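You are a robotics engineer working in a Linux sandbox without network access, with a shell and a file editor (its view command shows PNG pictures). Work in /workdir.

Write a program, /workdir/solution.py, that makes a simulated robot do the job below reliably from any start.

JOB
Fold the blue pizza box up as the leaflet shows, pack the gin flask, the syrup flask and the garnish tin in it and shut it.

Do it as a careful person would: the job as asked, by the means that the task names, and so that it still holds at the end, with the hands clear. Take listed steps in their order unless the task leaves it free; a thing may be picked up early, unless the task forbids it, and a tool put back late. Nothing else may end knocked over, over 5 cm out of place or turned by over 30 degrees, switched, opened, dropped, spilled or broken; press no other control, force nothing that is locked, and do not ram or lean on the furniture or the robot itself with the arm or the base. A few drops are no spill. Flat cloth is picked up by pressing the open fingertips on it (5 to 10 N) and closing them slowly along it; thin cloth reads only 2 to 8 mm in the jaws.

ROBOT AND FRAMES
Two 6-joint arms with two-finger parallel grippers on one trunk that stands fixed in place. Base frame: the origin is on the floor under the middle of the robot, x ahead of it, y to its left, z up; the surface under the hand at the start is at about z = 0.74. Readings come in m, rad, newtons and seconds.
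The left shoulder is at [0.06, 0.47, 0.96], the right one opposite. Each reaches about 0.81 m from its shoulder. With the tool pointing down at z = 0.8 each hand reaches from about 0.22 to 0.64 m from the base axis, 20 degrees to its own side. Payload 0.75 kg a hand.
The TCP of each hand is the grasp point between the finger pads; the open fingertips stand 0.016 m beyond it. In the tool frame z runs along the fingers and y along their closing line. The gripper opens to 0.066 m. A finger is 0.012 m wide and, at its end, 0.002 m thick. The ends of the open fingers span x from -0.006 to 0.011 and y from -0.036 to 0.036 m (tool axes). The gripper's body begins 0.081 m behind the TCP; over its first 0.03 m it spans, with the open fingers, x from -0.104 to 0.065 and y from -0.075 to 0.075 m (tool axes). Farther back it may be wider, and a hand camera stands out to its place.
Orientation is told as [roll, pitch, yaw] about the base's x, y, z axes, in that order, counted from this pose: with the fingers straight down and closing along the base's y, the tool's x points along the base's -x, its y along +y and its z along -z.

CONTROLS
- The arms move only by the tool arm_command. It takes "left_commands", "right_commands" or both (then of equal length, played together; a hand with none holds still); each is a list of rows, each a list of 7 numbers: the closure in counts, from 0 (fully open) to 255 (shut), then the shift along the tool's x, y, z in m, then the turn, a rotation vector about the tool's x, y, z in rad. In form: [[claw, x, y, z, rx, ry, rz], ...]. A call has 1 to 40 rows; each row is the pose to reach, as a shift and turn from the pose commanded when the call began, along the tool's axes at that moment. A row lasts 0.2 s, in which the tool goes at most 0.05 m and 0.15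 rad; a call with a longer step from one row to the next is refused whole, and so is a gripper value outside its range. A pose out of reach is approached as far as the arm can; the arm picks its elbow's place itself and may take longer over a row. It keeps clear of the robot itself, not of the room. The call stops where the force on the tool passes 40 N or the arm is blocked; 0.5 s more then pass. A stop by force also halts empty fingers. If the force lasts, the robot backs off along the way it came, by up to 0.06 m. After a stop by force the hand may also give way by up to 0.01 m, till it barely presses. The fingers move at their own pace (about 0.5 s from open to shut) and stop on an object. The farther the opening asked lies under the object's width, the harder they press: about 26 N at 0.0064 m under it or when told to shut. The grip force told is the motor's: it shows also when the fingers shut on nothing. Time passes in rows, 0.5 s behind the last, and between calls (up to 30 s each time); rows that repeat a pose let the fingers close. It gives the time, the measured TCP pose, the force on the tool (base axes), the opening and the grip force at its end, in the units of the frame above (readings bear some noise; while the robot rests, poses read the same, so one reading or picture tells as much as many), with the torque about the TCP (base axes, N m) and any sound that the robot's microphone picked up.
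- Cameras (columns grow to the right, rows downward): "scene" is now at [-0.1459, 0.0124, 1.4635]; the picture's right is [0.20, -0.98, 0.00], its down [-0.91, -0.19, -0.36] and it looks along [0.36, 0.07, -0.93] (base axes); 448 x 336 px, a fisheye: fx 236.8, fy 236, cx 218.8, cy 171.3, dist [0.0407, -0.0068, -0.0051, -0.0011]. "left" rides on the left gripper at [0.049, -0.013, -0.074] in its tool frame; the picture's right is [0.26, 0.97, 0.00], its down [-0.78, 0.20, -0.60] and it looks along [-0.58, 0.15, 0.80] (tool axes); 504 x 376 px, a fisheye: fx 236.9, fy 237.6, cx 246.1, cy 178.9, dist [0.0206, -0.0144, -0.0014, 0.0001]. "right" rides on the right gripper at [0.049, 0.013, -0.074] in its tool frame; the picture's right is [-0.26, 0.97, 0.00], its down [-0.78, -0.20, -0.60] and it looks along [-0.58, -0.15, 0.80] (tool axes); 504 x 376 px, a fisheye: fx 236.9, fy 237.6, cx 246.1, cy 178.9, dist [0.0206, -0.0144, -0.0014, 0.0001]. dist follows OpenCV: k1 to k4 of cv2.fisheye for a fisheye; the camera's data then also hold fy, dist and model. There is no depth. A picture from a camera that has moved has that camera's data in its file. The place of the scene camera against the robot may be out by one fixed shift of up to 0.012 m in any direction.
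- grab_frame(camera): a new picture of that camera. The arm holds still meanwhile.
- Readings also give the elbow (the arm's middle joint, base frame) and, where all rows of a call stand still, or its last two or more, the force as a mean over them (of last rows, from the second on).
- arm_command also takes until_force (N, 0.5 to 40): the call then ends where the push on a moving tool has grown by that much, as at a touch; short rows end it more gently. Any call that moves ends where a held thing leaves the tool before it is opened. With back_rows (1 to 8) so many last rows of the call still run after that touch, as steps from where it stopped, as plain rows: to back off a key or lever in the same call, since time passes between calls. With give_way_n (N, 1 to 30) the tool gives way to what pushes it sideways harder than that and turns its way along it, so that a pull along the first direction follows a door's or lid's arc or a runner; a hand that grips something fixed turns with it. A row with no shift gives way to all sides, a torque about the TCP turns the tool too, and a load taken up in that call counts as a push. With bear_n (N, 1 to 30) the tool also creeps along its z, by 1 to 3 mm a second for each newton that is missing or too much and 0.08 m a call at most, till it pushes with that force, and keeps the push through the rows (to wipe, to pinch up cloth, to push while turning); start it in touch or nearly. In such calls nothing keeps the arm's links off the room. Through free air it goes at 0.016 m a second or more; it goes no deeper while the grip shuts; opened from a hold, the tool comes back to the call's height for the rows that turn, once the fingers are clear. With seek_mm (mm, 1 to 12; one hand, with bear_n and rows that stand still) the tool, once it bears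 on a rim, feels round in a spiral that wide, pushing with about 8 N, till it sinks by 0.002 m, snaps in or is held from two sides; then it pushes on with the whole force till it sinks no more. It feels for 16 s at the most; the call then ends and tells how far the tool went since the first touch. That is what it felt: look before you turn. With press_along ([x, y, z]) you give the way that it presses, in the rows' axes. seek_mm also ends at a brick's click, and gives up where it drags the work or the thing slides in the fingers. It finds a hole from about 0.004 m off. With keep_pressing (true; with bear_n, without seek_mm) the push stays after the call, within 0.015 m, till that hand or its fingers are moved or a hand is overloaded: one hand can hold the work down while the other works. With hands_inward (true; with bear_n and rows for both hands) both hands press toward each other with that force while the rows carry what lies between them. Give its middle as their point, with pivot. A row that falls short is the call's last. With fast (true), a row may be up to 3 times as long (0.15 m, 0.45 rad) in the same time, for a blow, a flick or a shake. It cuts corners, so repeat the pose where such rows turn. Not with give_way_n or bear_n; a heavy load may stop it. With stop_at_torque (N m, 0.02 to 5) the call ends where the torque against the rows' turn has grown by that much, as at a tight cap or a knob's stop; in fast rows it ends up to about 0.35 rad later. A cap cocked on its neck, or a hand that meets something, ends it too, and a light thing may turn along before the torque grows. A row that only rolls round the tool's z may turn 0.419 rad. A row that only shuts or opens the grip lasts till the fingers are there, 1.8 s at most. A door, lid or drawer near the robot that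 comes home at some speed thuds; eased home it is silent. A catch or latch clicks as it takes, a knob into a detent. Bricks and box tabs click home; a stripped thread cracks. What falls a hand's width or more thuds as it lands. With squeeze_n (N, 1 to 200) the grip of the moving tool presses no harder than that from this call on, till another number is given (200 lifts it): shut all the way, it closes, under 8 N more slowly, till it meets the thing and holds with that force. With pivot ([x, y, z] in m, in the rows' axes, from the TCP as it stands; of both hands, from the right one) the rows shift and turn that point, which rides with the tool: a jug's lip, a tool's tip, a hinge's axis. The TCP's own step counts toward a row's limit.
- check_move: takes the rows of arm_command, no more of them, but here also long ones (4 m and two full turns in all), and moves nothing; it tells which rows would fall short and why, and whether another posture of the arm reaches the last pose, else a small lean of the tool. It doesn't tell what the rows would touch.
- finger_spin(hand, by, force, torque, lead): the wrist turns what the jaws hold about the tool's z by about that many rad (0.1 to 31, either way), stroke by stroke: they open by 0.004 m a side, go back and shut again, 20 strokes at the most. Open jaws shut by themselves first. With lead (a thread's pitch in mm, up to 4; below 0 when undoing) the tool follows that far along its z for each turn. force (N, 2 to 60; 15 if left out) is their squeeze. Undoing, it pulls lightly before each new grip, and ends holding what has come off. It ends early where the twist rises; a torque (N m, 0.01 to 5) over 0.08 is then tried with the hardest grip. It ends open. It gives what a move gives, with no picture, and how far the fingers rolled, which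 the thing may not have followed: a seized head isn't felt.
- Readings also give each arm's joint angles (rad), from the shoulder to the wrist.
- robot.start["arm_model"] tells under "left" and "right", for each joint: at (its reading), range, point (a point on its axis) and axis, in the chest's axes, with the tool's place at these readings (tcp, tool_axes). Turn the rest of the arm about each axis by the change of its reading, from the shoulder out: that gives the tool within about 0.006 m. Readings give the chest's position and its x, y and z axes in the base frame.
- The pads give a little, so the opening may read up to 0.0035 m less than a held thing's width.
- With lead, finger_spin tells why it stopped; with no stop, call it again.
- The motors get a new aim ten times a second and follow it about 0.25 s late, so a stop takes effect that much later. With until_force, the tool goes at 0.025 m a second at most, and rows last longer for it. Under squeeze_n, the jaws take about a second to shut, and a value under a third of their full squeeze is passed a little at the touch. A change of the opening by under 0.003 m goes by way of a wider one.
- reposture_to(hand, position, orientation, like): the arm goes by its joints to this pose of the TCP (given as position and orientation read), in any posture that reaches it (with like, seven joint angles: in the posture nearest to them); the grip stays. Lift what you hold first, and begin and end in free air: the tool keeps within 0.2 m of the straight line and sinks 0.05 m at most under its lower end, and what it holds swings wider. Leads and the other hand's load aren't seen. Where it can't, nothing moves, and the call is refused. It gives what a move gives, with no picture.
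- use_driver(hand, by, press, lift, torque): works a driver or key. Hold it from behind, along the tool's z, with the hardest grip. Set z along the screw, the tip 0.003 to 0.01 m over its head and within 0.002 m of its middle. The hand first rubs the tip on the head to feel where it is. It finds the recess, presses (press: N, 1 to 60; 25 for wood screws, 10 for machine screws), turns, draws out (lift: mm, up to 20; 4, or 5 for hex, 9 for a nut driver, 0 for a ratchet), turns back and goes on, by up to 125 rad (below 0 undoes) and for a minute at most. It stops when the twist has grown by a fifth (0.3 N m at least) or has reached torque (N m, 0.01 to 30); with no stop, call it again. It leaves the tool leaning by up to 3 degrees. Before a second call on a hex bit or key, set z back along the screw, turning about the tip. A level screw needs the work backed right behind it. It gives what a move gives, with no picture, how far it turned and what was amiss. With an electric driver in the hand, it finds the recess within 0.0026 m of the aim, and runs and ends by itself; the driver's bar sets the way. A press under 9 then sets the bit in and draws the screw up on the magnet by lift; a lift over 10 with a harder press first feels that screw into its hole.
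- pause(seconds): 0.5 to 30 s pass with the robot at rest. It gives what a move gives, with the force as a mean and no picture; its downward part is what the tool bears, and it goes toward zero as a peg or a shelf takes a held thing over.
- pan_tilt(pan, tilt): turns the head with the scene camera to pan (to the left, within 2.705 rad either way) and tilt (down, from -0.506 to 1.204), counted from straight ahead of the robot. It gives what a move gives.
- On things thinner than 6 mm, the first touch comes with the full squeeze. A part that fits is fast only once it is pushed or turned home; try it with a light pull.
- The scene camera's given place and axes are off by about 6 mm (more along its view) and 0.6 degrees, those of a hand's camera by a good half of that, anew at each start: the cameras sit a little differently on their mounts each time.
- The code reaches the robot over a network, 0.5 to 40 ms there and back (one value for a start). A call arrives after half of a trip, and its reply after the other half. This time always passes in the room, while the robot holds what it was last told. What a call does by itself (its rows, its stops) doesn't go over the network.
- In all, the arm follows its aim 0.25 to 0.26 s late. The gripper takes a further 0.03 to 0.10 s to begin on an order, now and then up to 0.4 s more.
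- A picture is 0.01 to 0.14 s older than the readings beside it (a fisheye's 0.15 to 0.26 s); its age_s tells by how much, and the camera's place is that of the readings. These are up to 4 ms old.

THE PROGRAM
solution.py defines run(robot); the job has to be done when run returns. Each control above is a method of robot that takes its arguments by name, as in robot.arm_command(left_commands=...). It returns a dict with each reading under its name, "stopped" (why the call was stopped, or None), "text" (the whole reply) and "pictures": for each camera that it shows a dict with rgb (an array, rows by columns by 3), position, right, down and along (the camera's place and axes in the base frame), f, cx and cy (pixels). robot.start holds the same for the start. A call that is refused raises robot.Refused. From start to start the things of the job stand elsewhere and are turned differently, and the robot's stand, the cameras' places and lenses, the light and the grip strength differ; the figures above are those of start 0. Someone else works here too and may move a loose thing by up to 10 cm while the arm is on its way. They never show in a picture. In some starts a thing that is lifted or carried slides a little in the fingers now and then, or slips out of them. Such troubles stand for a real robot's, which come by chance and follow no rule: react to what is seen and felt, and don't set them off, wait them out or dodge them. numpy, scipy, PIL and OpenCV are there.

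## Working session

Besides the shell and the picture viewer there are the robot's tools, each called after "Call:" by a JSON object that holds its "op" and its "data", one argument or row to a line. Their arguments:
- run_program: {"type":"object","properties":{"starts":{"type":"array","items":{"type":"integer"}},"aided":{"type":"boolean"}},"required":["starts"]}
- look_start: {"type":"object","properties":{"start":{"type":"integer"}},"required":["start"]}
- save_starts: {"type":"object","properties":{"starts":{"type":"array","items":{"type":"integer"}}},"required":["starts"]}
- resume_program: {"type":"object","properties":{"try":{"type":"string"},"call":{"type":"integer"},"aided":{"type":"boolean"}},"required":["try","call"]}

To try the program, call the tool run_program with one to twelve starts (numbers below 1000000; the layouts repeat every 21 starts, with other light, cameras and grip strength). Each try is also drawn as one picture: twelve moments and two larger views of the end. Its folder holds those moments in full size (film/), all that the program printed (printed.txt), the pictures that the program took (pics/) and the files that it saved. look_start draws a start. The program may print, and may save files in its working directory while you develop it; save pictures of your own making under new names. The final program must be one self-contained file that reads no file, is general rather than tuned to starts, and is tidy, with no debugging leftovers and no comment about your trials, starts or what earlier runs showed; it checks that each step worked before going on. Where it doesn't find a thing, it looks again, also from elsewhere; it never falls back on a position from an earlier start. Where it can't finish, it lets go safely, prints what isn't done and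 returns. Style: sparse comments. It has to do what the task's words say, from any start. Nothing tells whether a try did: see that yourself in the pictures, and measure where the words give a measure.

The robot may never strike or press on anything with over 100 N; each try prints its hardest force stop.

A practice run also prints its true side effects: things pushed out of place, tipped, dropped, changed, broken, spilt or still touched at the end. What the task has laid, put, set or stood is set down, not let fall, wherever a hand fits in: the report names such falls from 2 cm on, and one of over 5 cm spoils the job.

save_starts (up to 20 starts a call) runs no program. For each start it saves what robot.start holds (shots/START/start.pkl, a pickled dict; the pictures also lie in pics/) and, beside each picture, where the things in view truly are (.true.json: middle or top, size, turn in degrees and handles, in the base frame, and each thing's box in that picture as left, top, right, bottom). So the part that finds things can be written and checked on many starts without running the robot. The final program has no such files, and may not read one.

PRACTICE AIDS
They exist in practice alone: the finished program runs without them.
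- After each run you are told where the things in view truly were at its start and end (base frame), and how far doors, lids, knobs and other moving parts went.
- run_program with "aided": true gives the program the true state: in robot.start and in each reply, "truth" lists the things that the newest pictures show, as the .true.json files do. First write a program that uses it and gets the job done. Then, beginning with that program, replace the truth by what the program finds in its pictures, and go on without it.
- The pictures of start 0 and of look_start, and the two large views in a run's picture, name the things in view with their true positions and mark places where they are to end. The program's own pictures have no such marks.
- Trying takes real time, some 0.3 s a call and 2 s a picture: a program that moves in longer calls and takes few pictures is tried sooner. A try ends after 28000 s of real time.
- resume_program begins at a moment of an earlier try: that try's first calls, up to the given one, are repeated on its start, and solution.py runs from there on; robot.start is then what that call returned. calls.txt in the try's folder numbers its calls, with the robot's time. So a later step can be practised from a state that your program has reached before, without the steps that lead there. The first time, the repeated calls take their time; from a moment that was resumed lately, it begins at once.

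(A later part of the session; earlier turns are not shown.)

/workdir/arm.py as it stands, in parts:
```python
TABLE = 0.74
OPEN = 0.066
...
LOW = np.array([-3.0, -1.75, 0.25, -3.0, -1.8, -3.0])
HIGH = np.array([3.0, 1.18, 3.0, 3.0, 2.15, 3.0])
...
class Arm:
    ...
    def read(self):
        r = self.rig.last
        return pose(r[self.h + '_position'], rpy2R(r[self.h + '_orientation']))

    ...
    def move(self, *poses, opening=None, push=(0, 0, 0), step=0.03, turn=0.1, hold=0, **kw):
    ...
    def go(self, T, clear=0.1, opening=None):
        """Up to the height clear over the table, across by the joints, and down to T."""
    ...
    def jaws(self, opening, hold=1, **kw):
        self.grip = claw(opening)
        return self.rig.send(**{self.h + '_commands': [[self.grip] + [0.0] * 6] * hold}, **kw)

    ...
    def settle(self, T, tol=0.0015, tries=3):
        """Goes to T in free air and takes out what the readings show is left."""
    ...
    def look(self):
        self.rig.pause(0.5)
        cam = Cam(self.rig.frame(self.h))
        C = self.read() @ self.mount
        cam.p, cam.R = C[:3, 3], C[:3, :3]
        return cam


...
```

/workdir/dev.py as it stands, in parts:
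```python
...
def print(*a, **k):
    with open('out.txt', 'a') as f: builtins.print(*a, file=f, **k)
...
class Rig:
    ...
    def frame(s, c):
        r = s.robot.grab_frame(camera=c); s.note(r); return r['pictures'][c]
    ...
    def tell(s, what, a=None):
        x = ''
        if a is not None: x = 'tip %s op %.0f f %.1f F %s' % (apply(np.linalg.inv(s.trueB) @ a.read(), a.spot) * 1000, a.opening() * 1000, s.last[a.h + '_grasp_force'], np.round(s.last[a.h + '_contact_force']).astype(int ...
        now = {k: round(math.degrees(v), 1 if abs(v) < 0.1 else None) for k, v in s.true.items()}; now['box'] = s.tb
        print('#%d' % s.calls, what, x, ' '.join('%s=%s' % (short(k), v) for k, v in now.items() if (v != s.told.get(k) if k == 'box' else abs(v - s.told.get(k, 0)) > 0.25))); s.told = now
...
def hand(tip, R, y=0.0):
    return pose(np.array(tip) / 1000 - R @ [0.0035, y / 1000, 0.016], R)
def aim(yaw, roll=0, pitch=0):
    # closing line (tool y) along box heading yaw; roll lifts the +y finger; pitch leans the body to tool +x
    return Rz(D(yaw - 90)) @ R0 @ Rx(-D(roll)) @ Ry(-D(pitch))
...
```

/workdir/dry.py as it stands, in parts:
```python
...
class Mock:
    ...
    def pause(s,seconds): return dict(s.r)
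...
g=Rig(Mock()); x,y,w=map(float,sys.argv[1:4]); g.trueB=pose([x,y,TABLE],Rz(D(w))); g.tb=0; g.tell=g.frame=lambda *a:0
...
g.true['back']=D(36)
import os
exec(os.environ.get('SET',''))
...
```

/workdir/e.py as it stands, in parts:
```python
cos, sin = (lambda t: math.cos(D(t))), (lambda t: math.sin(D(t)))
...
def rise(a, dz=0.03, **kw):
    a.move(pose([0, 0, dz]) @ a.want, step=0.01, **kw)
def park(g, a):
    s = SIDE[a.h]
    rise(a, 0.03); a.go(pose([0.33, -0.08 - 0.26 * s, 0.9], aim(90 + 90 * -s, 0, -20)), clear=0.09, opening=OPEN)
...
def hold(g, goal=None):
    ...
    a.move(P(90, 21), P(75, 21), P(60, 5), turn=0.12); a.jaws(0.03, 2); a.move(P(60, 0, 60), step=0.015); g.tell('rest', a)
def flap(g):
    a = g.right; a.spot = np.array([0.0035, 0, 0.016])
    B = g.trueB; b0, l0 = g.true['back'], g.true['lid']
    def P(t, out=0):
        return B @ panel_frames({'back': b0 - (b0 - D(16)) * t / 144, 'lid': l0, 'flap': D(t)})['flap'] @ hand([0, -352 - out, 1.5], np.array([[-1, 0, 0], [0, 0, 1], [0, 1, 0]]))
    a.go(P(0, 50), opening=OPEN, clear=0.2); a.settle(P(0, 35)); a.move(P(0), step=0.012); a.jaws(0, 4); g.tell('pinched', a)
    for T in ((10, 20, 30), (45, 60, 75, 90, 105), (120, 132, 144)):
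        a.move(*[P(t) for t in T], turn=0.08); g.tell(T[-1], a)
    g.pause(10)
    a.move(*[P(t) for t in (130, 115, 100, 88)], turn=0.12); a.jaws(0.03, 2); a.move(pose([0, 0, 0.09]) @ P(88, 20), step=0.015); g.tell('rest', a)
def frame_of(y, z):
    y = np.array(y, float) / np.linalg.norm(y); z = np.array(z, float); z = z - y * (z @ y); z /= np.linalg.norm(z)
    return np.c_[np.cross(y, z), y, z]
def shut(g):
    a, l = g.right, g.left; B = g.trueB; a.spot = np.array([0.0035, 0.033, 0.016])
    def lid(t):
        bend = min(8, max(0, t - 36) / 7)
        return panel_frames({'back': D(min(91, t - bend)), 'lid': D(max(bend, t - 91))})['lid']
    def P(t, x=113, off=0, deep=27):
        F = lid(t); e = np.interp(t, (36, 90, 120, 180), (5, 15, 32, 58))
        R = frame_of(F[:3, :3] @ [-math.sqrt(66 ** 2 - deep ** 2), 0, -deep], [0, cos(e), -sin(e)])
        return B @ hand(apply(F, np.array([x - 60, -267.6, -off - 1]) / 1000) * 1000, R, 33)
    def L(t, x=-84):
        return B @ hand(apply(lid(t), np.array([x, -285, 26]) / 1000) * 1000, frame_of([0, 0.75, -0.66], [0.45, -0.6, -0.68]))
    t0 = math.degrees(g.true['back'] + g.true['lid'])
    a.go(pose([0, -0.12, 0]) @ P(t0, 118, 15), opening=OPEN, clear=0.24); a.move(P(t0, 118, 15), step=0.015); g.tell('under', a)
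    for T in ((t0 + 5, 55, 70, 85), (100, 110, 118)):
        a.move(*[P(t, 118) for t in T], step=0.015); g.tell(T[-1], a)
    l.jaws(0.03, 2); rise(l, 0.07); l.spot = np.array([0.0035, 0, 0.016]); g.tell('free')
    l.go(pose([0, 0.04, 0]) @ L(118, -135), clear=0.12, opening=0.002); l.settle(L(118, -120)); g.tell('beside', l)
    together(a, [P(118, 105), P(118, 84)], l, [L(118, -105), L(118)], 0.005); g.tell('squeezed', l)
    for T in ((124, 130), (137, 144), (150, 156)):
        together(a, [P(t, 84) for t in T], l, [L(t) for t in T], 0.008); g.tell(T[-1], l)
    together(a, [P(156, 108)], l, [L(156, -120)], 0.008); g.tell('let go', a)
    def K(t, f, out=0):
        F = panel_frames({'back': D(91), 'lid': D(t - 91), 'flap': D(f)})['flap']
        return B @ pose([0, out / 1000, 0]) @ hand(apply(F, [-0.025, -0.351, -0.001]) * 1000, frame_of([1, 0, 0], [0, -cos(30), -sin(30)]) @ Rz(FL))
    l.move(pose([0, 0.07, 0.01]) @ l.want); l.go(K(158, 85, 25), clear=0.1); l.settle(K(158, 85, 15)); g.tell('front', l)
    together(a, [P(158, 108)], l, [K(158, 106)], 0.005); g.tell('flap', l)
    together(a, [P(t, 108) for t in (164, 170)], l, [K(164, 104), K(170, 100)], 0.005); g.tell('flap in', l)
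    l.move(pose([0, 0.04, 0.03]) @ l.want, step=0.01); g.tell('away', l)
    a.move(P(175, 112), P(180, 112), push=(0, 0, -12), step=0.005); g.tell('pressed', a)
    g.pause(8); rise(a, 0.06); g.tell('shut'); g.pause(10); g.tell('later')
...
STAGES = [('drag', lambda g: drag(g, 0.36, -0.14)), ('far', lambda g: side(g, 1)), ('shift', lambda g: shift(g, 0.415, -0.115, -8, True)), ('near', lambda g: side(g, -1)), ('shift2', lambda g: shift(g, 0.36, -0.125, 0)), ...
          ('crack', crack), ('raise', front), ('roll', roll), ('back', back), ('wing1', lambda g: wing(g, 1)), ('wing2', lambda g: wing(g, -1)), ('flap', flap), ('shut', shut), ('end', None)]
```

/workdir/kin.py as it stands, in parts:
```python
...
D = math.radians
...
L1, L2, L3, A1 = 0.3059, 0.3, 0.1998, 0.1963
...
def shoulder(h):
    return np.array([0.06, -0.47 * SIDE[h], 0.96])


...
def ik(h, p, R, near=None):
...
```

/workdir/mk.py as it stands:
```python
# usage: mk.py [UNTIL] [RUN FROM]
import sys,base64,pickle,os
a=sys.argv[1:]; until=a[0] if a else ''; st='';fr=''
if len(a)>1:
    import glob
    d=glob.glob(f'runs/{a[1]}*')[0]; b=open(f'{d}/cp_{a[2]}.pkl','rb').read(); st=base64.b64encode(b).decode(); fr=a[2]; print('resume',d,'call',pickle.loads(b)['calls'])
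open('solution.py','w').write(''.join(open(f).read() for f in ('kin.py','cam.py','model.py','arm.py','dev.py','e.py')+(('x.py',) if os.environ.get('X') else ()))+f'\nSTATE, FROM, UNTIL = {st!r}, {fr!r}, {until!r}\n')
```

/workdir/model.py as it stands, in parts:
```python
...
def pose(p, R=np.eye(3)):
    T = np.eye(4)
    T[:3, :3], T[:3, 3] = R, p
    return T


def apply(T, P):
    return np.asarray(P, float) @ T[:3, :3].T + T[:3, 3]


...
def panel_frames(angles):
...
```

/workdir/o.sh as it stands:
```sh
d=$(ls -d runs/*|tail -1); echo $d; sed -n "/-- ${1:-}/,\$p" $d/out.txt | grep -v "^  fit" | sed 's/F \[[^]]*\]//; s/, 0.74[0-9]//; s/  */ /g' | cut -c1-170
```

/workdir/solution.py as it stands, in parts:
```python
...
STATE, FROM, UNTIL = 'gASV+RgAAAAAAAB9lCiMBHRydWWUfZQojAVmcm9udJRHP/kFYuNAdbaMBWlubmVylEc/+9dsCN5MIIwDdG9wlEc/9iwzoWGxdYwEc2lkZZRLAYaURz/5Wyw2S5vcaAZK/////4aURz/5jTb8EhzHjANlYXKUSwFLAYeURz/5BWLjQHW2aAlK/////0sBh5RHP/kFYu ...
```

View /workdir/runs/058_start12/film.png

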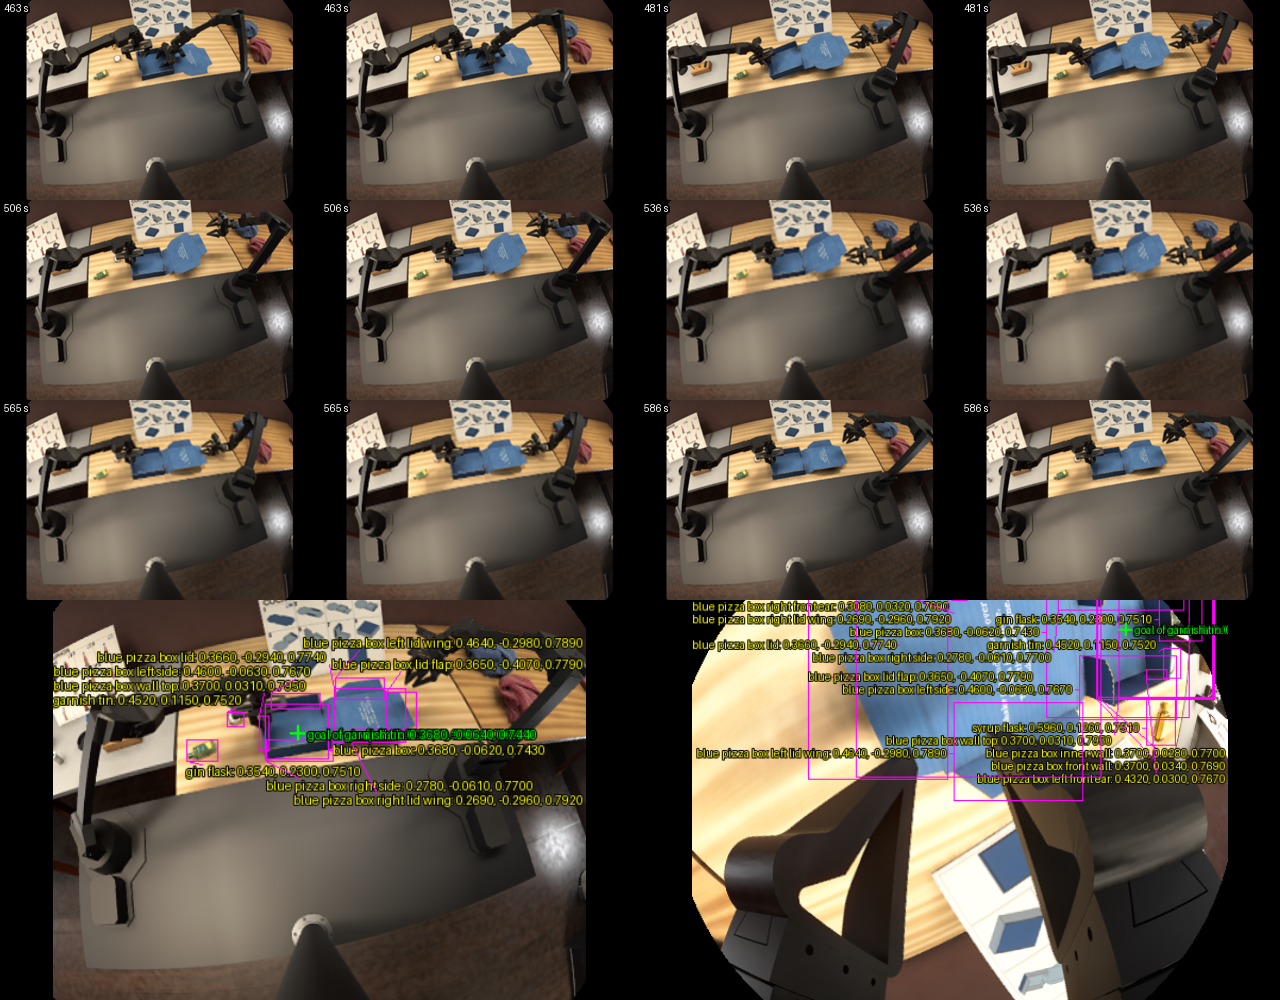

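```bash
cd /workdir && cat > t.py <<'EOF'
src=''.join(open(f).read() for f in ('kin.py','cam.py','model.py','arm.py','dev.py','e.py'))+"\nSTATE=FROM=UNTIL=''\n"
exec(src); print=builtins.print
np.set_printoptions(precision=2)
B=pose([0.37,-0.06,TABLE])
def lid(t):
    bend = min(8, max(0, t - 36) / 7)
    return panel_frames({'back': D(min(91, t - bend)), 'lid': D(max(bend, t - 91))})['lid']
def P(t, x=113, off=0, deep=27):
    F = lid(t); e = np.interp(t, (36, 90, 120, 180), (5, 15, 32, 58))
    R = frame_of(F[:3, :3] @ [-math.sqrt(66 ** 2 - deep ** 2), 0, -deep], [0, cos(e), -sin(e)])
    return B @ hand(apply(F, np.array([x - 60, -267.6, -off - 1]) / 1000) * 1000, R, 33)
def L(t, x=-84):
    return B @ hand(apply(lid(t), np.array([x, -285, 26]) / 1000) * 1000, frame_of([0, 0.75, -0.66], [0.45, -0.6, -0.68]))
for t in (36,60,90,118,130,144,156,170,180):
    T=P(t,84); U=L(t); print(t, T[:3,3]*1000, -T[:3,0], ik('right',T[:3,3],T[:3,:3]), '|',U[:3,3]*1000, ik('left',U[:3,3],U[:3,:3]))
EOF
python3 t.py
```

```text
36 [ 426.   -303.65  856.79] [-0.36  0.08  0.93] [-0.07  0.74  1.84  1.26  1.57 -2.94] | [ 282.02 -284.1   884.05] None
60 [ 428.01 -249.32  900.75] [-0.27  0.16  0.95] [ 0.08  0.63  1.76  1.24  1.55 -2.62] | [ 282.02 -221.64  927.32] [ 1.34  1.04  0.53 -0.42  0.83  1.68]
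90 [ 429.99 -165.47  920.  ] [-0.12  0.26  0.96] [ 0.28  0.66  1.58  1.26  1.5  -2.24] | [ 282.02 -128.36  941.47] [ 1.3   0.59  1.33 -0.59  0.5   1.89]
118 [ 430.57 -100.22  904.  ] [-0.02  0.51  0.86] [ 0.44  0.71  1.39  1.12  1.36 -1.84] | [282.02 -58.97 914.33] [ 1.26  0.42  1.71 -0.89  0.31  2.19]
130 [430.74 -79.85 888.77] [0.03 0.59 0.81] [ 0.49  0.75  1.31  1.06  1.32 -1.69] | [282.02 -38.02 894.03] [ 1.24  0.41  1.82 -1.15  0.25  2.45]
144 [430.81 -60.92 866.26] [0.09 0.67 0.74] [ 0.54  0.81  1.24  1.    1.28 -1.54] | [282.02 -19.55 865.46] [ 1.23  0.43  1.91 -1.61  0.22  2.91]
156 [430.75 -49.53 843.99] [0.14 0.73 0.67] [ 0.57  0.86  1.19  0.94  1.24 -1.41] | [282.02  -9.63 838.02] [ 1.22  0.47  1.96 -2.01  0.24 -2.96]
170 [430.55 -42.5  815.94] [0.2  0.79 0.58] [ 0.6   0.91  1.15  0.87  1.18 -1.28] | [282.02  -5.55 804.25] [ 1.21  0.55  1.97 -2.31  0.29 -2.65]
180 [430.32 -41.76 795.44] [0.23 0.83 0.52] [ 0.62  0.93  1.14  0.8   1.15 -1.19] | [282.02  -7.71 780.02] [ 1.22  0.62  1.96 -2.43  0.33 -2.53]
```

```bash
cd /workdir && sed -i 's/frame_of(\[0, 0.75, -0.66\], \[0.45, -0.6, -0.68\])/frame_of([0, 0.94, -0.34], [0.5, -0.29, -0.81])/' e.py && python3 dry.py 0.37 -0.06 0 back wing1 wing2 flap shut | tail -4
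```

```text
   right 0.448 [-0.33  0.05  1.68 -0.74  1.   -0.81] [0.78 0.81 2.2  0.99 1.71 1.12]
shut ok 
   left 0.537 [ 0.65  0.33  1.16 -0.96  0.54 -2.52] [1.41 0.85 2.07 1.91 1.21 2.22]
   right 0.564 [-0.34  0.71  0.94  0.75  1.23 -2.87] [ 0.6   1.02  1.67  1.25  1.78 -1.06]
```

```bash
cd /workdir && python3 mk.py end 058 wing1
```

```text
resume runs/058_start12 call 253
```

Call:
{"op": "resume_program", "data": {
  "try": "058_start12",
  "call": 253,
  "aided": true
}}

```text
start 12: the program ran to its end; ended at 600 s after 42 calls; force stops 0; side effects: kit front is still touched; kit inner is still touched; picture: runs/059_start12/film.png
truly, at the start (base frame, m): blue pizza box middle [0.321, -0.162, 0.741], turned 170.0 degrees; gin flask middle [0.354, 0.23, 0.751], turned 14.0 degrees; blue pizza box inside top [0.32, -0.164, 0.743], turned 170.0 degrees; syrup flask middle [0.596, 0.126, 0.751], turned 80.0 degrees; garnish tin middle [0.452, 0.112, 0.752], turned 22.0 degrees; blue pizza box front wall middle [0.342, -0.041, 0.741], turned to -0.0 degrees (shut 90.0, open 0.0); blue pizza box inner wall middle [0.352, 0.015, 0.741], turned to 0.0 degrees (shut 90.0, open 0.0); blue pizza box wall top middle [0.347, -0.013, 0.741], turned to -0.0 degrees (shut 90.0, open 0.0); blue pizza box left side middle [0.436, -0.182, 0.741], turned to 0.0 degrees (shut 90.0, open 0.0); blue pizza box right side middle [0.205, -0.142, 0.741], turned to -0.0 degrees (shut 90.0, open 0.0); blue pizza box left front ear middle [0.457, -0.062, 0.741], turned to -0.0 degrees (shut 90.0, open 0.0); blue pizza box right front ear middle [0.227, -0.021, 0.741], turned to -0.0 degrees (shut 90.0, open 0.0); blue pizza box back wall middle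 [0.299, -0.282, 0.741], turned to -0.0 degrees (shut 90.0, open 0.0); blue pizza box left back ear middle [0.415, -0.302, 0.741], turned to 0.0 degrees (shut 90.0, open 0.0); blue pizza box right back ear middle [0.184, -0.262, 0.741], turned to 0.0 degrees (shut 90.0, open 0.0); blue pizza box lid middle [0.279, -0.398, 0.741], turned to 0.0 degrees (shut 90.0, open 0.0)
truly, at the end (base frame, m): blue pizza box middle [0.369, -0.063, 0.744], turned 179.0 degrees; gin flask middle [0.354, 0.23, 0.751], turned 14.0 degrees; blue pizza box inside top [0.369, -0.065, 0.745], turned 179.0 degrees; syrup flask middle [0.596, 0.126, 0.751], turned 80.0 degrees; garnish tin middle [0.452, 0.115, 0.752], turned 20.0 degrees; blue pizza box wall top middle [0.371, 0.029, 0.796], turned to 81.0 degrees (shut 90.0, open 0.0); blue pizza box inner wall middle [0.371, 0.026, 0.772], turned to 99.4 degrees (shut 90.0, open 0.0); blue pizza box front wall middle [0.371, 0.033, 0.77], turned to 90.0 degrees (shut 90.0, open 0.0); blue pizza box left side middle [0.461, -0.065, 0.768], turned to 90.1 degrees (shut 90.0, open 0.0); blue pizza box lid flap middle [0.365, -0.371, 0.849], turned to 85.0 degrees (shut 90.0, open 0.0); blue pizza box right side middle [0.279, -0.062, 0.771], turned to 91.1 degrees (shut 90.0, open 0.0); blue pizza box lid middle [0.366, -0.292, 0.796], turned to -0.7 degrees (shut 90.0, open 0.0); blue pizza box left back ear middle [0.431, -0.16, 0.767], turned to 85.0 degrees (shut 90.0, open 0.0); blue pizza box left lid wing middle [0.465, -0.291, 0.811], turned to 56.1 degrees (shut 90.0, open 0.0); blue pizza box right back ear middle [0.305, -0.157, 0.768], turned to 86.5 degrees (shut 90.0, open 0.0); blue pizza box right lid wing middle [0.268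, -0.288, 0.814], turned to 56.5 degrees (shut 90.0, open 0.0)
truly, parts that move: blue pizza box front wall turns from 90 (shut) to 0 (open) degrees: -0 at the start, -0 to 90.5 on the way, 90 at the end; blue pizza box inner wall turns from 90 (shut) to 0 (open) degrees: 0 at the start, 0 to 100.7 on the way, 99.4 at the end; blue pizza box wall top turns from 90 (shut) to 0 (open) degrees: -0 at the start, -0 to 81.5 on the way, 81 at the end; blue pizza box left side turns from 90 (shut) to 0 (open) degrees: 0 at the start, 0 to 90.8 on the way, 90.1 at the end; blue pizza box right side turns from 90 (shut) to 0 (open) degrees: -0 at the start, -0 to 91.5 on the way, 91.1 at the end; blue pizza box left front ear turns from 90 (shut) to 0 (open) degrees: -0 at the start, -0 to 90 on the way, 89.6 at the end; blue pizza box right front ear turns from 90 (shut) to 0 (open) degrees: -0 at the start, -0 to -0 on the way, -0 at the end; blue pizza box back wall turns from 90 (shut) to 0 (open) degrees: -0 at the start, -2.4 to 90 on the way, 14.5 at the end
```

```bash
cd /workdir && sh o.sh wing1
```

```text
runs/059_start12
-- wing1 call 253 t 506
#260 forked tip [ 108.7 -253. 118.9] op 10 f 0.1 box=(0.366, -0.063, -1.0, 0)
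#261 30 tip [ 108.9 -247.1 127.6] op 10 f 7.8 lid=-1.9 w+=22 box=(0.366, -0.063, -2.0, 0)
#262 105 tip [ 78.8 -240.1 139.5] op 10 f 7.7 w+=98 flap=-0.7 box=(0.368, -0.063, -1.0, 0)
 STOP 264 stopped in row 8 (right hand): the held thing left the tool; the commanded pose is now the measured one
#267 rest tip [ 100.5 -284.6 176.1] op 30 f 0.0 e--=87 lid=-0.5 w+=56 box=(0.367, -0.063, -1.0, 0)
-- wing2 call 267 t 536
#274 forked tip [-108.9 -253.9 118. ] op 10 f 0.1 box=(0.367, -0.064, -1.0, 0)
#275 30 tip [-103.8 -249.2 130.7] op 10 f 10.4 e+-=87 e--=88 lid=-4.6 w-=18 box=(0.368, -0.063, -1.0, 0)
 STOP 276 stopped in row 13 (right hand): the held thing left the tool; the commanded pose is now the measured one
#277 105 tip [ -87.5 -250.1 132.2] op 10 f 3.6 e+-=86 lid=-6 w-=98 flap=-13 box=(0.373, -0.059, -1.0, 0)
 STOP 279 stopped in row 10 (right hand): the held thing left the tool; the commanded pose is now the measured one
#282 rest tip [-110.5 -286.6 178.6] op 30 f 0.0 e--=87 lid=-1.7 w-=56 flap=-1.5 box=(0.373, -0.061, 0.0, 1)
-- flap call 282 t 568
#288 pinched tip [ -1.3 -305.6 145. ] op 2 f 33.4 
#289 30 tip [ 1.7 -308.2 142.8] op 2 f 33.0 lid=-0.4 flap=25 box=(0.372, -0.062, 0.0, 1)
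#290 105 tip [ 12.6 -303.5 101.7] op 2 f 32.9 e+-=85 flap=103 box=(0.37, -0.062, -1.0, 1)
#291 144 tip [ 13.4 -298.2 70.4] op 2 f 33.2 back=14 flap=142 box=(0.369, -0.063, -1.0, 1)
#295 rest tip [ 10.9 -299.2 222.3] op 30 f 0.1 back=15 e--=86 flap=85
-- shut call 295 t 600
FAILED the right hand cannot reach [ 0.5 -0.5 0.8]
```

```bash
cd /workdir && python3 - <<'EOF'
s=open('e.py').read()
s=s.replace("""    def P(t, out=0):
        return B @ panel_frames({'back': b0 - (b0 - D(16)) * t / 144,""","""    def P(t, out=0, b=None):
        return B @ panel_frames({'back': b0 - (b0 - D(16)) * t / 144 if b is None else D(b),""")
s=s.replace("""a.move(*[P(t) for t in (130, 115, 100, 88)], turn=0.12); a.jaws(0.03, 2); a.move(pose([0, 0, 0.09]) @ P(88, 20), step=0.015); g.tell('rest', a)""",
"""a.move(*[P(t, 0, b) for t, b in ((130, 24), (115, 36), (100, 50), (88, 66))], step=0.015); g.tell('raised', a); g.pause(4)
    a.move(P(88, 0, 50), P(88, 0, 38)); a.jaws(0.03, 2); a.move(P(88, 45, 38), step=0.015); g.frame('scene'); g.tell('rest', a)""")
open('e.py','w').write(s)
EOF
python3 dry.py 0.37 -0.06 0 back wing1 wing2 flap shut | tail -5; python3 mk.py end 059 flap
```

```text
   right 0.448 [-0.33  0.05  1.68 -0.74  1.   -0.81] [0.78 0.81 2.2  0.99 1.71 1.12]
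shut ok 
   left 0.537 [ 0.65  0.33  1.16 -0.96  0.54 -2.52] [1.41 0.85 2.07 1.91 1.21 2.22]
   right 0.564 [-0.34  0.71  0.94  0.75  1.23 -2.87] [ 0.6   1.02  1.67  1.25  1.78 -1.06]
resume runs/059_start12 call 282
```

Call:
{"op": "resume_program", "data": {
  "try": "059_start12",
  "call": 282,
  "aided": true
}}

```text
start 12: the program ran to its end; ended at 607 s after 17 calls; force stops 0; side effects: kit front is still touched; kit inner is still touched; picture: runs/060_start12/film.png
truly, at the start (base frame, m): blue pizza box middle [0.321, -0.162, 0.741], turned 170.0 degrees; gin flask middle [0.354, 0.23, 0.751], turned 14.0 degrees; blue pizza box inside top [0.32, -0.164, 0.743], turned 170.0 degrees; syrup flask middle [0.596, 0.126, 0.751], turned 80.0 degrees; garnish tin middle [0.452, 0.112, 0.752], turned 22.0 degrees; blue pizza box front wall middle [0.342, -0.041, 0.741], turned to -0.0 degrees (shut 90.0, open 0.0); blue pizza box inner wall middle [0.352, 0.015, 0.741], turned to 0.0 degrees (shut 90.0, open 0.0); blue pizza box wall top middle [0.347, -0.013, 0.741], turned to -0.0 degrees (shut 90.0, open 0.0); blue pizza box left side middle [0.436, -0.182, 0.741], turned to 0.0 degrees (shut 90.0, open 0.0); blue pizza box right side middle [0.205, -0.142, 0.741], turned to -0.0 degrees (shut 90.0, open 0.0); blue pizza box left front ear middle [0.457, -0.062, 0.741], turned to -0.0 degrees (shut 90.0, open 0.0); blue pizza box right front ear middle [0.227, -0.021, 0.741], turned to -0.0 degrees (shut 90.0, open 0.0); blue pizza box back wall middle [0.299, -0.282, 0.741], turned to -0.0 degrees (shut 90.0, open 0.0); blue pizza box left back ear middle [0.415, -0.302, 0.741], turned to 0.0 degrees (shut 90.0,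 open 0.0); blue pizza box right back ear middle [0.184, -0.262, 0.741], turned to 0.0 degrees (shut 90.0, open 0.0); blue pizza box lid middle [0.279, -0.398, 0.741], turned to 0.0 degrees (shut 90.0, open 0.0)
truly, at the end (base frame, m): blue pizza box middle [0.369, -0.063, 0.744], turned 179.0 degrees; gin flask middle [0.354, 0.23, 0.751], turned 14.0 degrees; blue pizza box inside top [0.369, -0.064, 0.745], turned 179.0 degrees; syrup flask middle [0.596, 0.126, 0.751], turned 80.0 degrees; garnish tin middle [0.452, 0.115, 0.752], turned 20.0 degrees; blue pizza box wall top middle [0.372, 0.03, 0.796], turned to 81.0 degrees (shut 90.0, open 0.0); blue pizza box inner wall middle [0.371, 0.027, 0.771], turned to 99.4 degrees (shut 90.0, open 0.0); blue pizza box front wall middle [0.371, 0.034, 0.77], turned to 90.2 degrees (shut 90.0, open 0.0); blue pizza box left side middle [0.461, -0.065, 0.768], turned to 90.0 degrees (shut 90.0, open 0.0); blue pizza box lid flap middle [0.364, -0.376, 0.838], turned to 84.5 degrees (shut 90.0, open 0.0); blue pizza box right side middle [0.278, -0.061, 0.77], turned to 91.0 degrees (shut 90.0, open 0.0); blue pizza box lid middle [0.365, -0.294, 0.789], turned to -1.2 degrees (shut 90.0, open 0.0); blue pizza box left lid wing middle [0.464, -0.294, 0.804], turned to 56.0 degrees (shut 90.0, open 0.0); blue pizza box right lid wing middle [0.267, -0.29, 0.807], turned to 56.5 degrees (shut 90.0, open 0.0); blue pizza box left back ear middle [0.431, -0.16, 0.767], turned to 85.0 degrees (shut 90.0, open 0.0); blue pizza box right back ear middle [0.305, -0.156, 0.768], turned to 86.6 degrees (shut 90.0, open 0.0)
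truly, parts that move: blue pizza box front wall turns from 90 (shut) to 0 (open) degrees: -0 at the start, -0 to 90.4 on the way, 90.2 at the end; blue pizza box inner wall turns from 90 (shut) to 0 (open) degrees: 0 at the start, 0 to 99.4 on the way, 99.4 at the end; blue pizza box wall top turns from 90 (shut) to 0 (open) degrees: -0 at the start, -0 to 81.1 on the way, 81 at the end; blue pizza box left side turns from 90 (shut) to 0 (open) degrees: 0 at the start, 0 to 90.2 on the way, 90 at the end; blue pizza box right side turns from 90 (shut) to 0 (open) degrees: -0 at the start, -0 to 91.1 on the way, 91 at the end; blue pizza box left front ear turns from 90 (shut) to 0 (open) degrees: -0 at the start, -0 to -0 on the way, -0 at the end; blue pizza box right front ear turns from 90 (shut) to 0 (open) degrees: -0 at the start, -0 to -0 on the way, -0 at the end; blue pizza box back wall turns from 90 (shut) to 0 (open) degrees: -0 at the start, -0 to 42.9 on the way, 14.6 at the end
```

```bash
cd /workdir && sh o.sh flap
```

```text
runs/060_start12
-- flap call 282 t 568
#289 pinched tip [ -0.2 -306. 147.9] op 2 f 32.9 lid=-1.3
#290 30 tip [ 3.7 -308.2 146. ] op 2 f 33.9 lid=-0.4 flap=25 box=(0.372, -0.062, 0.0, 1)
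#291 105 tip [ 12. -302.1 104.1] op 2 f 32.6 e+-=85 flap=102 box=(0.371, -0.062, -1.0, 1)
#292 144 tip [ 14.5 -296.7 71.5] op 2 f 33.2 back=14 flap=141 box=(0.368, -0.064, -1.0, 1)
#294 raised tip [ 13.1 -177.9 227.1] op 2 f 32.7 back=15 e+-=88 e--=88 lid=3.9 flap=88 box=(0.37, -0.063, -1.0, 1)
#299 rest tip [ 12.3 -248.1 200.7] op 30 f 0.0 e+-=85 e--=87 lid=-1.2 flap=84 box=(0.369, -0.063, -1.0, 1)
-- shut call 299 t 607
FAILED the right hand cannot reach [ 0.5 -0.5 0.8]
```

```bash
cd /workdir && python3 - <<'EOF'
s=open('e.py').read()
i=s.index("def flap(g):"); j=s.index("def frame_of")
s=s[:i]+'''def flap(g):
    a = g.right; a.spot = np.array([0.0035, 0, 0.016])
    B = g.trueB; b0, l0 = g.true['back'], g.true['lid']
    def P(t, out=0):
        return B @ panel_frames({'back': b0, 'lid': l0, 'flap': D(t)})['flap'] @ hand([0, -352 - out, 1.5], np.array([[-1, 0, 0], [0, 0, 1], [0, 1, 0]]))
    a.go(P(0, 50), opening=OPEN, clear=0.2); a.settle(P(0, 35)); a.move(P(0), step=0.012); a.jaws(0, 4); g.tell('pinched', a)
    for T in ((10, 20, 30), (45, 60, 75, 90, 105), (115, 124)):
        a.move(*[P(t) for t in T], turn=0.08); g.tell(T[-1], a)
    g.pause(10)
    a.move(*[P(t) for t in (110, 95, 75)], turn=0.12); a.jaws(0.03, 2); a.move(P(75, 45), step=0.015); g.frame('scene'); g.tell('rest', a)
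'''+s[j:]
s=s.replace("t0 = math.degrees(g.true['back'] + g.true['lid'])","t0 = math.degrees(math.asin((g.things['lid']['centre'][2] - 0.7415) / 0.1427)); print('t0', t0)")
s=s.replace("a.go(pose([0, -0.12, 0]) @ P(t0, 118, 15), opening=OPEN, clear=0.24)","a.go(pose([0, -0.1, 0.01]) @ P(t0, 118, 15), opening=OPEN, clear=0.24)")
open('e.py','w').write(s)
s=open('dry.py').read()
s=s.replace("import os","g.things={'lid':{'centre':[0,0,0.7415+0.1427*math.sin(D(34))]}}\nimport os")
open('dry.py','w').write(s)
EOF
python3 dry.py 0.37 -0.06 0 back wing1 wing2 flap shut | tail -5; python3 mk.py end 059 flap
```

```text
   right 0.467 [-0.33  0.01  1.58 -0.73  1.01 -0.81] [0.84 0.69 2.2  0.99 1.89 1.  ]
t0 34.000000000000014
shut ok 
   left 0.537 [ 0.65  0.33  1.16 -0.96  0.54 -2.52] [1.41 0.85 2.07 1.91 1.21 2.22]
   right 0.564 [-0.31  0.71  0.94  0.75  1.23 -2.9 ] [ 0.6   1.02  1.68  1.25  1.75 -1.06]
resume runs/059_start12 call 282
```

Call:
{"op": "resume_program", "data": {
  "try": "059_start12",
  "call": 282,
  "aided": true
}}

```text
start 12: the program ran to its end; ended at 670 s after 42 calls; force stops 0; side effects: kit lid is still touched; picture: runs/061_start12/film.png
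truly, at the start (base frame, m): blue pizza box middle [0.321, -0.162, 0.741], turned 170.0 degrees; gin flask middle [0.354, 0.23, 0.751], turned 14.0 degrees; blue pizza box inside top [0.32, -0.164, 0.743], turned 170.0 degrees; syrup flask middle [0.596, 0.126, 0.751], turned 80.0 degrees; garnish tin middle [0.452, 0.112, 0.752], turned 22.0 degrees; blue pizza box front wall middle [0.342, -0.041, 0.741], turned to -0.0 degrees (shut 90.0, open 0.0); blue pizza box inner wall middle [0.352, 0.015, 0.741], turned to 0.0 degrees (shut 90.0, open 0.0); blue pizza box wall top middle [0.347, -0.013, 0.741], turned to -0.0 degrees (shut 90.0, open 0.0); blue pizza box left side middle [0.436, -0.182, 0.741], turned to 0.0 degrees (shut 90.0, open 0.0); blue pizza box right side middle [0.205, -0.142, 0.741], turned to -0.0 degrees (shut 90.0, open 0.0); blue pizza box left front ear middle [0.457, -0.062, 0.741], turned to -0.0 degrees (shut 90.0, open 0.0); blue pizza box right front ear middle [0.227, -0.021, 0.741], turned to -0.0 degrees (shut 90.0, open 0.0); blue pizza box back wall middle [0.299, -0.282, 0.741], turned to -0.0 degrees (shut 90.0, open 0.0); blue pizza box left back ear middle [0.415, -0.302, 0.741], turned to 0.0 degrees (shut 90.0, open 0.0); blue pizza box right back ear middle [0.184, -0.262, 0.741], turned to 0.0 degrees (shut 90.0, open 0.0); blue pizza box lid middle [0.279, -0.398, 0.741], turned to 0.0 degrees (shut 90.0, open 0.0)
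truly, at the end (base frame, m): blue pizza box middle [0.313, 0.056, 0.752], turned -157.0 degrees; gin flask middle [0.353, 0.231, 0.751], turned 13.0 degrees; blue pizza box inside top [0.313, 0.055, 0.753], turned -157.0 degrees; syrup flask middle [0.596, 0.126, 0.751], turned 80.0 degrees; garnish tin middle [0.452, 0.115, 0.752], turned 20.0 degrees; blue pizza box left lid wing middle [0.453, -0.021, 0.904], turned to 56.0 degrees (shut 90.0, open 0.0); blue pizza box left side middle [0.396, 0.095, 0.777], turned to 90.1 degrees (shut 90.0, open 0.0); blue pizza box lid middle [0.368, -0.074, 0.897], turned to 8.7 degrees (shut 90.0, open 0.0); blue pizza box left back ear middle [0.406, -0.003, 0.787], turned to 87.9 degrees (shut 90.0, open 0.0); blue pizza box wall top middle [0.274, 0.147, 0.793], turned to 80.8 degrees (shut 90.0, open 0.0); blue pizza box inner wall middle [0.276, 0.141, 0.769], turned to 98.3 degrees (shut 90.0, open 0.0); blue pizza box back wall middle [0.355, -0.042, 0.785], turned to 59.7 degrees (shut 90.0, open 0.0); blue pizza box front wall middle [0.274, 0.147, 0.767], turned to 89.5 degrees (shut 90.0, open 0.0); blue pizza box right side middle [0.228, 0.023, 0.777], turned to 91.0 degrees (shut 90.0, open 0.0); blue pizza box lid flap middle [0.371, -0.08, 0.996], turned to 72.3 degrees (shut 90.0, open 0.0); blue pizza box right lid wing middle [0.272, -0.099, 0.904], turned to 56.4 degrees (shut 90.0, open 0.0)
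truly, parts that move: blue pizza box front wall turns from 90 (shut) to 0 (open) degrees: -0 at the start, -0 to 90.2 on the way, 89.5 at the end; blue pizza box inner wall turns from 90 (shut) to 0 (open) degrees: 0 at the start, 0 to 99.5 on the way, 98.3 at the end; blue pizza box wall top turns from 90 (shut) to 0 (open) degrees: -0 at the start, -0 to 81 on the way, 80.8 at the end; blue pizza box left side turns from 90 (shut) to 0 (open) degrees: 0 at the start, 0 to 90.1 on the way, 90.1 at the end; blue pizza box right side turns from 90 (shut) to 0 (open) degrees: -0 at the start, -0 to 91.1 on the way, 91 at the end; blue pizza box left front ear turns from 90 (shut) to 0 (open) degrees: -0 at the start, -0 to -0 on the way, -0 at the end; blue pizza box right front ear turns from 90 (shut) to 0 (open) degrees: -0 at the start, -0 to -0 on the way, -0 at the end; blue pizza box back wall turns from 90 (shut) to 0 (open) degrees: -0 at the start, -0 to 90.5 on the way, 59.7 at the end
```

```bash
cd /workdir && sh o.sh flap
```

```text
runs/061_start12
-- flap call 282 t 568
#289 pinched tip [ -0.4 -306.2 147.8] op 2 f 32.9 lid=-1.3 flap=-1.8
#290 30 tip [ 4.6 -298.3 160.9] op 2 f 33.9 lid=0.6 flap=24 box=(0.372, -0.062, 0.0, 1)
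#291 105 tip [ 13.9 -270. 153.3] op 2 f 33.4 lid=1.1 flap=103 box=(0.369, -0.063, -1.0, 1)
#292 124 tip [ 15.1 -264.1 147. ] op 2 f 32.9 back=33 flap=122 box=(0.368, -0.064, -1.0, 1)
#297 rest tip [ 11.2 -266.9 202.4] op 30 f 0.1 inner=100 lid=-0.6 flap=72 box=(0.37, -0.063, -1.0, 1)
-- shut call 297 t 600
t0 34.341241788821414
#299 under tip [ 60.7 -249.5 85.1] op 66 f 0.0 back=35 box=(0.37, -0.062, -1.0, 1)
#300 85 tip [ 61.3 -125. 170.3] op 66 f 0.8 back=79 e+-=89 e--=89 lid=4.3 box=(0.371, -0.062, -1.0, 1)
#301 118 tip [ 61.8 -47.7 159.4] op 66 f 0.1 back=90 e+-=90 lid=24
#303 free inner=98 back=59 e+-=88 e--=88 lid=9 box=(0.322, 0.037, 20.0, 0)
#307 beside tip [-104.9 -75.2 162.1] op 3 f 0.1 
#308 squeezed tip [ -75.4 -100.8 164.3] op 3 f 0.0 back=58 box=(0.316, 0.05, 23.0, 0)
#309 130 tip [-67.7 -86.4 142.2] op 3 f 0.1 back=60 box=(0.314, 0.056, 24.0, 0)
#310 144 tip [-58.2 -69.8 115.2] op 3 f 0.0 back=64 e--=89
#311 156 tip [-53.8 -62.8 86.6] op 3 f 0.1 back=66 box=(0.313, 0.057, 24.0, 0)
#312 let go tip [ 53.6 -147.8 102.1] op 66 f 0.0 back=61 e--=88 box=(0.314, 0.057, 24.0, 0)
#317 front tip [ 22.5 -31.7 104.8] op 3 f 0.1 
#318 flap tip [ 13.5 -53.1 103.5] op 3 f 0.1 
#319 flap in tip [ 15.5 -43.2 62.9] op 3 f 0.1 
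#320 away tip [32.3 -7.4 94.4] op 3 f 0.0 
#321 pressed tip [ 57.9 -142.6 38.3] op 66 f 0.1 back=57
#323 shut back=60 box=(0.313, 0.056, 0.751, 23.0, 6)
#324 later box=(0.313, 0.056, 0.752, 23.0, 6)
-- end call 324 t 670
```

```bash
cd /workdir
ls shots/12 shots/12/pics; python3 - <<'EOF'
import json,glob,pickle
for s in range(20):
    T={}
    for f in glob.glob(f'shots/{s}/pics/*.true.json'):
        d=json.load(open(f)); d=d if isinstance(d,list) else d.get('things',d)
        for t in d: T[t['name']]=t
    L=pickle.load(open(glob.glob(f'runs/00[67]_start{s}/log.pkl')[0],'rb'))
    for e in L:
        r=e['r'] if isinstance(e,dict) and 'r' in e else e
        for t in (r.get('truth',[]) if isinstance(r,dict) else []): T[t['name']]=t
    if s==12: print([T[n] for n in ('gin flask','garnish tin','syrup flask')], list(T))
    f=lambda n:'%5.0f %5.0f %4.0f'%(T[n]['centre'][0]*1000,T[n]['centre'][1]*1000,(T[n]['yaw']%360-180) if 'box' in n else T[n]['yaw']) if n in T else '   none'
    print('%2d'%s,'box',f('blue pizza box'),'| gin',f('gin flask'),'| syr',f('syrup flask'),'| tin',f('garnish tin'))
EOF
```

```text
shots/12:
pics
start.pkl

shots/12/pics:
000_left.json
000_left.png
000_left.true.json
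000_right.json
000_right.png
000_right.true.json
000_scene.json
000_scene.png
000_scene.true.json
 0 box   417  -132  -37 | gin   437   146   98 | syr   529   156 -178 | tin   310   158    1
 1 box   417  -133   17 | gin   307   113   31 | syr   411   203 -164 | tin   555   180   32
 2 box   329  -241   -8 | gin   393   144  102 | syr   372    36   99 | tin   528    18  -57
 3 box   352  -120   -6 | gin   299   174   25 | syr   469   218 -167 | tin   309   311   52
 4 box   473  -176   19 | gin   304   150 -132 | syr   417    61  -45 | tin   536   184   85
 5 box   405  -280  -21 | gin   436    19   70 | syr   577    44 -108 | tin   573   -47  -20
 6 box   345  -154   29 | gin   403   104  162 | syr   566   -17 -108 | tin   490   144  -61
 7 box   445   -97   13 | gin   304   135  140 | syr   336   238   76 | tin   448   203   19
 8 box   457  -306  -10 | gin   511   -29   49 | syr   479    99    2 | tin   308   -48 -178
 9 box   389  -175  -22 | gin   474   203 -139 | syr   467    75    1 | tin   337   147  164
10 box   330  -143   -5 | gin   379   106   73 | syr   369   230   65 | tin   486   151 -104
11 box   444  -298   -3 | gin   377    82   84 | syr   424   -12  -96 | tin   594    79   70
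[{'name': 'gin flask', 'centre': [0.354, 0.23, 0.751], 'size': [0.04, 0.093, 0.022], 'yaw': 14.0, 'tilt': 0, 'foot_top_z': [0.74, 0.762]}, {'name': 'garnish tin', 'centre': [0.452, 0.112, 0.752], 'size': [0.048, 0.048, 0.024], 'yaw': 22.0, 'tilt': 0, 'foot_top_z': [0.74, 0.764]}, {'name': 'syrup flask', 'centre': [0.596, 0.126, 0.751], 'size': [0.04, 0.093, 0.022], 'yaw': 80.0, 'tilt': 0, 'foot_top_z': [0.74, 0.762]}] ['blue pizza box', 'gin flask', 'blue pizza box inside', 'syrup flask', 'garnish tin', 'blue pizza box front wall', 'blue pizza box inner wall', 'blue pizza box wall top', 'blue pizza box left side', 'blue pizza box right side', 'blue pizza box left front ear', 'blue pizza box right front ear', 'blue pizza box back wall', 'blue pizza box left back ear', 'blue pizza box right back ear', 'blue pizza box lid', 'blue pizza box right lid wing', 'blue pizza box left lid wing', 'blue pizza box lid flap']
12 box   321  -162  -10 | gin   354   230   14 | syr   596   126   80 | tin   452   112   22
13 box   391  -181  -14 | gin   504    51   31 | syr   320   194  -33 | tin   415   150 -163
14 box   260  -151    1 | gin   426   145  151 | syr   318   132 -113 | tin   373   241   81
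15 box   363  -332   -6 | gin   411   114  103 | syr   588   -61 -165 | tin   412   -70  -99
16 box   457  -233    0 | gin   314   -10  -29 | syr   356   116   93 | tin   570   121 -143
17 box   370  -305   29 | gin   338   -16 -109 | syr   527   112   76 | tin   449    31  -33
18 box   359  -283  -37 | gin   335   -41   72 | syr   375   103  160 | tin   591   -45  -87
19 box   441  -203   12 | gin   455   112 -111 | syr   427   247 -171 | tin   605   120  -20
```

```bash
cd /workdir && python3 - <<'EOF'
s=open('e.py').read()
i=s.index("def frame_of")
s=s[:i]+'''def cost(h, T):
    q = ik(h, T[:3, 3], T[:3, :3])
    if q is None or (q < LOW + 0.1).any() or (q > HIGH - 0.1).any() or q[4] < 0.35: return 1e3
    d = np.linalg.norm(T[:3, 3] - T[:3, 2] * L3 - shoulder(h))
    return (max(0, d - 0.55) / 0.02) ** 2 + (max(0, 0.3 - d) / 0.05) ** 2 + 0.1 * q[5] ** 2
def carry(g, a, name, goal, heading):
    t = g.things[name]; a.spot = np.array([0.0035, 0, 0.016]); c = np.r_[t['centre'][:2], TABLE]; w = t['size'][0]
    P = lambda c, yaw, lean, z: pose(c) @ hand([0, 0, z], aim(yaw, 0, lean))
    ways = [(u, v, lean) for u in (range(0, 360, 15) if 'tin' in name else (t['yaw'], t['yaw'] + 180)) for v in (heading, heading + 180) for lean in range(-20, 35, 5)]
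    u, v, lean = min(ways, key=lambda k: cost(a.h, P(c, k[0], k[2], 5)) + cost(a.h, P(goal, k[1], k[2], 8)) + (k[2] / 20) ** 2)
    print(name, u, v, lean)
    a.go(P(c, u, lean, 70), opening=OPEN, clear=0.11); a.look(); a.settle(P(c, u, lean, 35)); a.move(P(c, u, lean, 3), step=0.006, push=(0, 0, -2)); a.jaws(0, 4); g.tell('picked %s' % name, a)
    a.go(P(goal, v, lean, 70), clear=0.09); a.look(); a.settle(P(goal, v, lean, 45)); a.move(P(goal, v, lean, 5), step=0.005, push=(0, 0, -4)); g.tell('down', a)
    a.jaws(w + 0.008, 3); rise(a, 0.08); a.look(); g.tell('put %s' % (np.round(apply(np.linalg.inv(g.trueB), g.things[name]['centre']) * 1000),), a)
def pack(g):
    l = g.left; park(g, g.right); l.jaws(0.03, 2); rise(l, 0.09); g.frame('scene')
    for name, x, y, heading in (('gin flask', 0, -50, 90), ('syrup flask', -22, 28, 0), ('garnish tin', 42, 20, 90)):
        carry(g, l, name, apply(g.trueB, [x / 1000, y / 1000, 0]), heading + g.tb[3])
def rehold(g):
    hold(g); g.frame('scene')
'''+s[i:]
s=s.replace("('shut', shut)","('pack', pack), ('rehold', rehold), ('shut', shut)")
open('e.py','w').write(s)
EOF
cp runs/061_start12/cp_shut.pkl runs/061_start12/cp_pack.pkl; python3 mk.py end 061 pack
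```

```text
resume runs/061_start12 call 297
```

Call:
{"op": "resume_program", "data": {
  "try": "061_start12",
  "call": 297,
  "aided": true
}}

```text
start 12: the program ran to its end; ended at 620 s after 14 calls; force stops 0; side effects: kit flap is still touched; kit gin is still touched; picture: runs/062_start12/film.png
truly, at the start (base frame, m): blue pizza box middle [0.321, -0.162, 0.741], turned 170.0 degrees; gin flask middle [0.354, 0.23, 0.751], turned 14.0 degrees; blue pizza box inside top [0.32, -0.164, 0.743], turned 170.0 degrees; syrup flask middle [0.596, 0.126, 0.751], turned 80.0 degrees; garnish tin middle [0.452, 0.112, 0.752], turned 22.0 degrees; blue pizza box front wall middle [0.342, -0.041, 0.741], turned to -0.0 degrees (shut 90.0, open 0.0); blue pizza box inner wall middle [0.352, 0.015, 0.741], turned to 0.0 degrees (shut 90.0, open 0.0); blue pizza box wall top middle [0.347, -0.013, 0.741], turned to -0.0 degrees (shut 90.0, open 0.0); blue pizza box left side middle [0.436, -0.182, 0.741], turned to 0.0 degrees (shut 90.0, open 0.0); blue pizza box right side middle [0.205, -0.142, 0.741], turned to -0.0 degrees (shut 90.0, open 0.0); blue pizza box left front ear middle [0.457, -0.062, 0.741], turned to -0.0 degrees (shut 90.0, open 0.0); blue pizza box right front ear middle [0.227, -0.021, 0.741], turned to -0.0 degrees (shut 90.0, open 0.0); blue pizza box back wall middle [0.299, -0.282, 0.741], turned to -0.0 degrees (shut 90.0, open 0.0); blue pizza box left back ear middle [0.415, -0.302, 0.741], turned to 0.0 degrees (shut 90.0, open 0.0); blue pizza box right back ear middle [0.184, -0.262, 0.741], turned to 0.0 degrees (shut 90.0, open 0.0); blue pizza box lid middle [0.279, -0.398, 0.741], turned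 to 0.0 degrees (shut 90.0, open 0.0)
truly, at the end (base frame, m): blue pizza box middle [0.384, -0.051, 0.743], turned 175.0 degrees; gin flask middle [0.362, 0.231, 0.751], turned 11.0 degrees; blue pizza box inside top [0.384, -0.052, 0.744], turned 175.0 degrees; syrup flask middle [0.596, 0.126, 0.751], turned 80.0 degrees; garnish tin middle [0.452, 0.115, 0.752], turned 20.0 degrees; blue pizza box lid flap middle [0.359, -0.345, 0.893], turned to 47.0 degrees (shut 90.0, open 0.0); blue pizza box lid middle [0.366, -0.265, 0.822], turned to -2.5 degrees (shut 90.0, open 0.0); blue pizza box right lid wing middle [0.269, -0.25, 0.839], turned to 56.5 degrees (shut 90.0, open 0.0); blue pizza box left lid wing middle [0.464, -0.268, 0.837], turned to 56.0 degrees (shut 90.0, open 0.0); blue pizza box front wall middle [0.393, 0.046, 0.768], turned to 89.5 degrees (shut 90.0, open 0.0); blue pizza box wall top middle [0.393, 0.042, 0.794], turned to 80.8 degrees (shut 90.0, open 0.0); blue pizza box inner wall middle [0.393, 0.039, 0.769], turned to 98.3 degrees (shut 90.0, open 0.0); blue pizza box back wall middle [0.374, -0.168, 0.757], turned to 35.6 degrees (shut 90.0, open 0.0); blue pizza box right back ear middle [0.314, -0.139, 0.768], turned to 87.3 degrees (shut 90.0, open 0.0); blue pizza box left back ear middle [0.439, -0.151, 0.767], turned to 85.9 degrees (shut 90.0, open 0.0); siphon spout middle [0.492, 0.48, 0.778], turned -90.0 degrees
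truly, parts that move: blue pizza box front wall turns from 90 (shut) to 0 (open) degrees: -0 at the start, -0 to 90.4 on the way, 89.5 at the end; blue pizza box inner wall turns from 90 (shut) to 0 (open) degrees: 0 at the start, 0 to 99.5 on the way, 98.3 at the end; blue pizza box wall top turns from 90 (shut) to 0 (open) degrees: -0 at the start, -0 to 81 on the way, 80.8 at the end; blue pizza box left side turns from 90 (shut) to 0 (open) degrees: 0 at the start, 0 to 90.1 on the way, 90.1 at the end; blue pizza box right side turns from 90 (shut) to 0 (open) degrees: -0 at the start, -0 to 91.1 on the way, 91.1 at the end; blue pizza box left front ear turns from 90 (shut) to 0 (open) degrees: -0 at the start, -0 to -0 on the way, -0 at the end; blue pizza box right front ear turns from 90 (shut) to 0 (open) degrees: -0 at the start, -0 to -0 on the way, -0 at the end; blue pizza box back wall turns from 90 (shut) to 0 (open) degrees: -0 at the start, -0 to 37.1 on the way, 35.6 at the end
```

```bash
cd /workdir && sh o.sh pack
```

```text
runs/062_start12
-- pack call 297 t 600
 STOP 299 stopped in row 16 (right hand): the arm was blocked; the commanded pose is now the measured one
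gin flask 14.0 85.0 0
#311 picked gin flask tip [-49.5 283.4 2.5] op 40 f 33.0 inner=98 back=36 lid=-2.5 flap=47 box=(0.384, -0.051, -5.0, 1)
FAILED the left hand cannot get to [ 0.4 -0.1 0.8]
```

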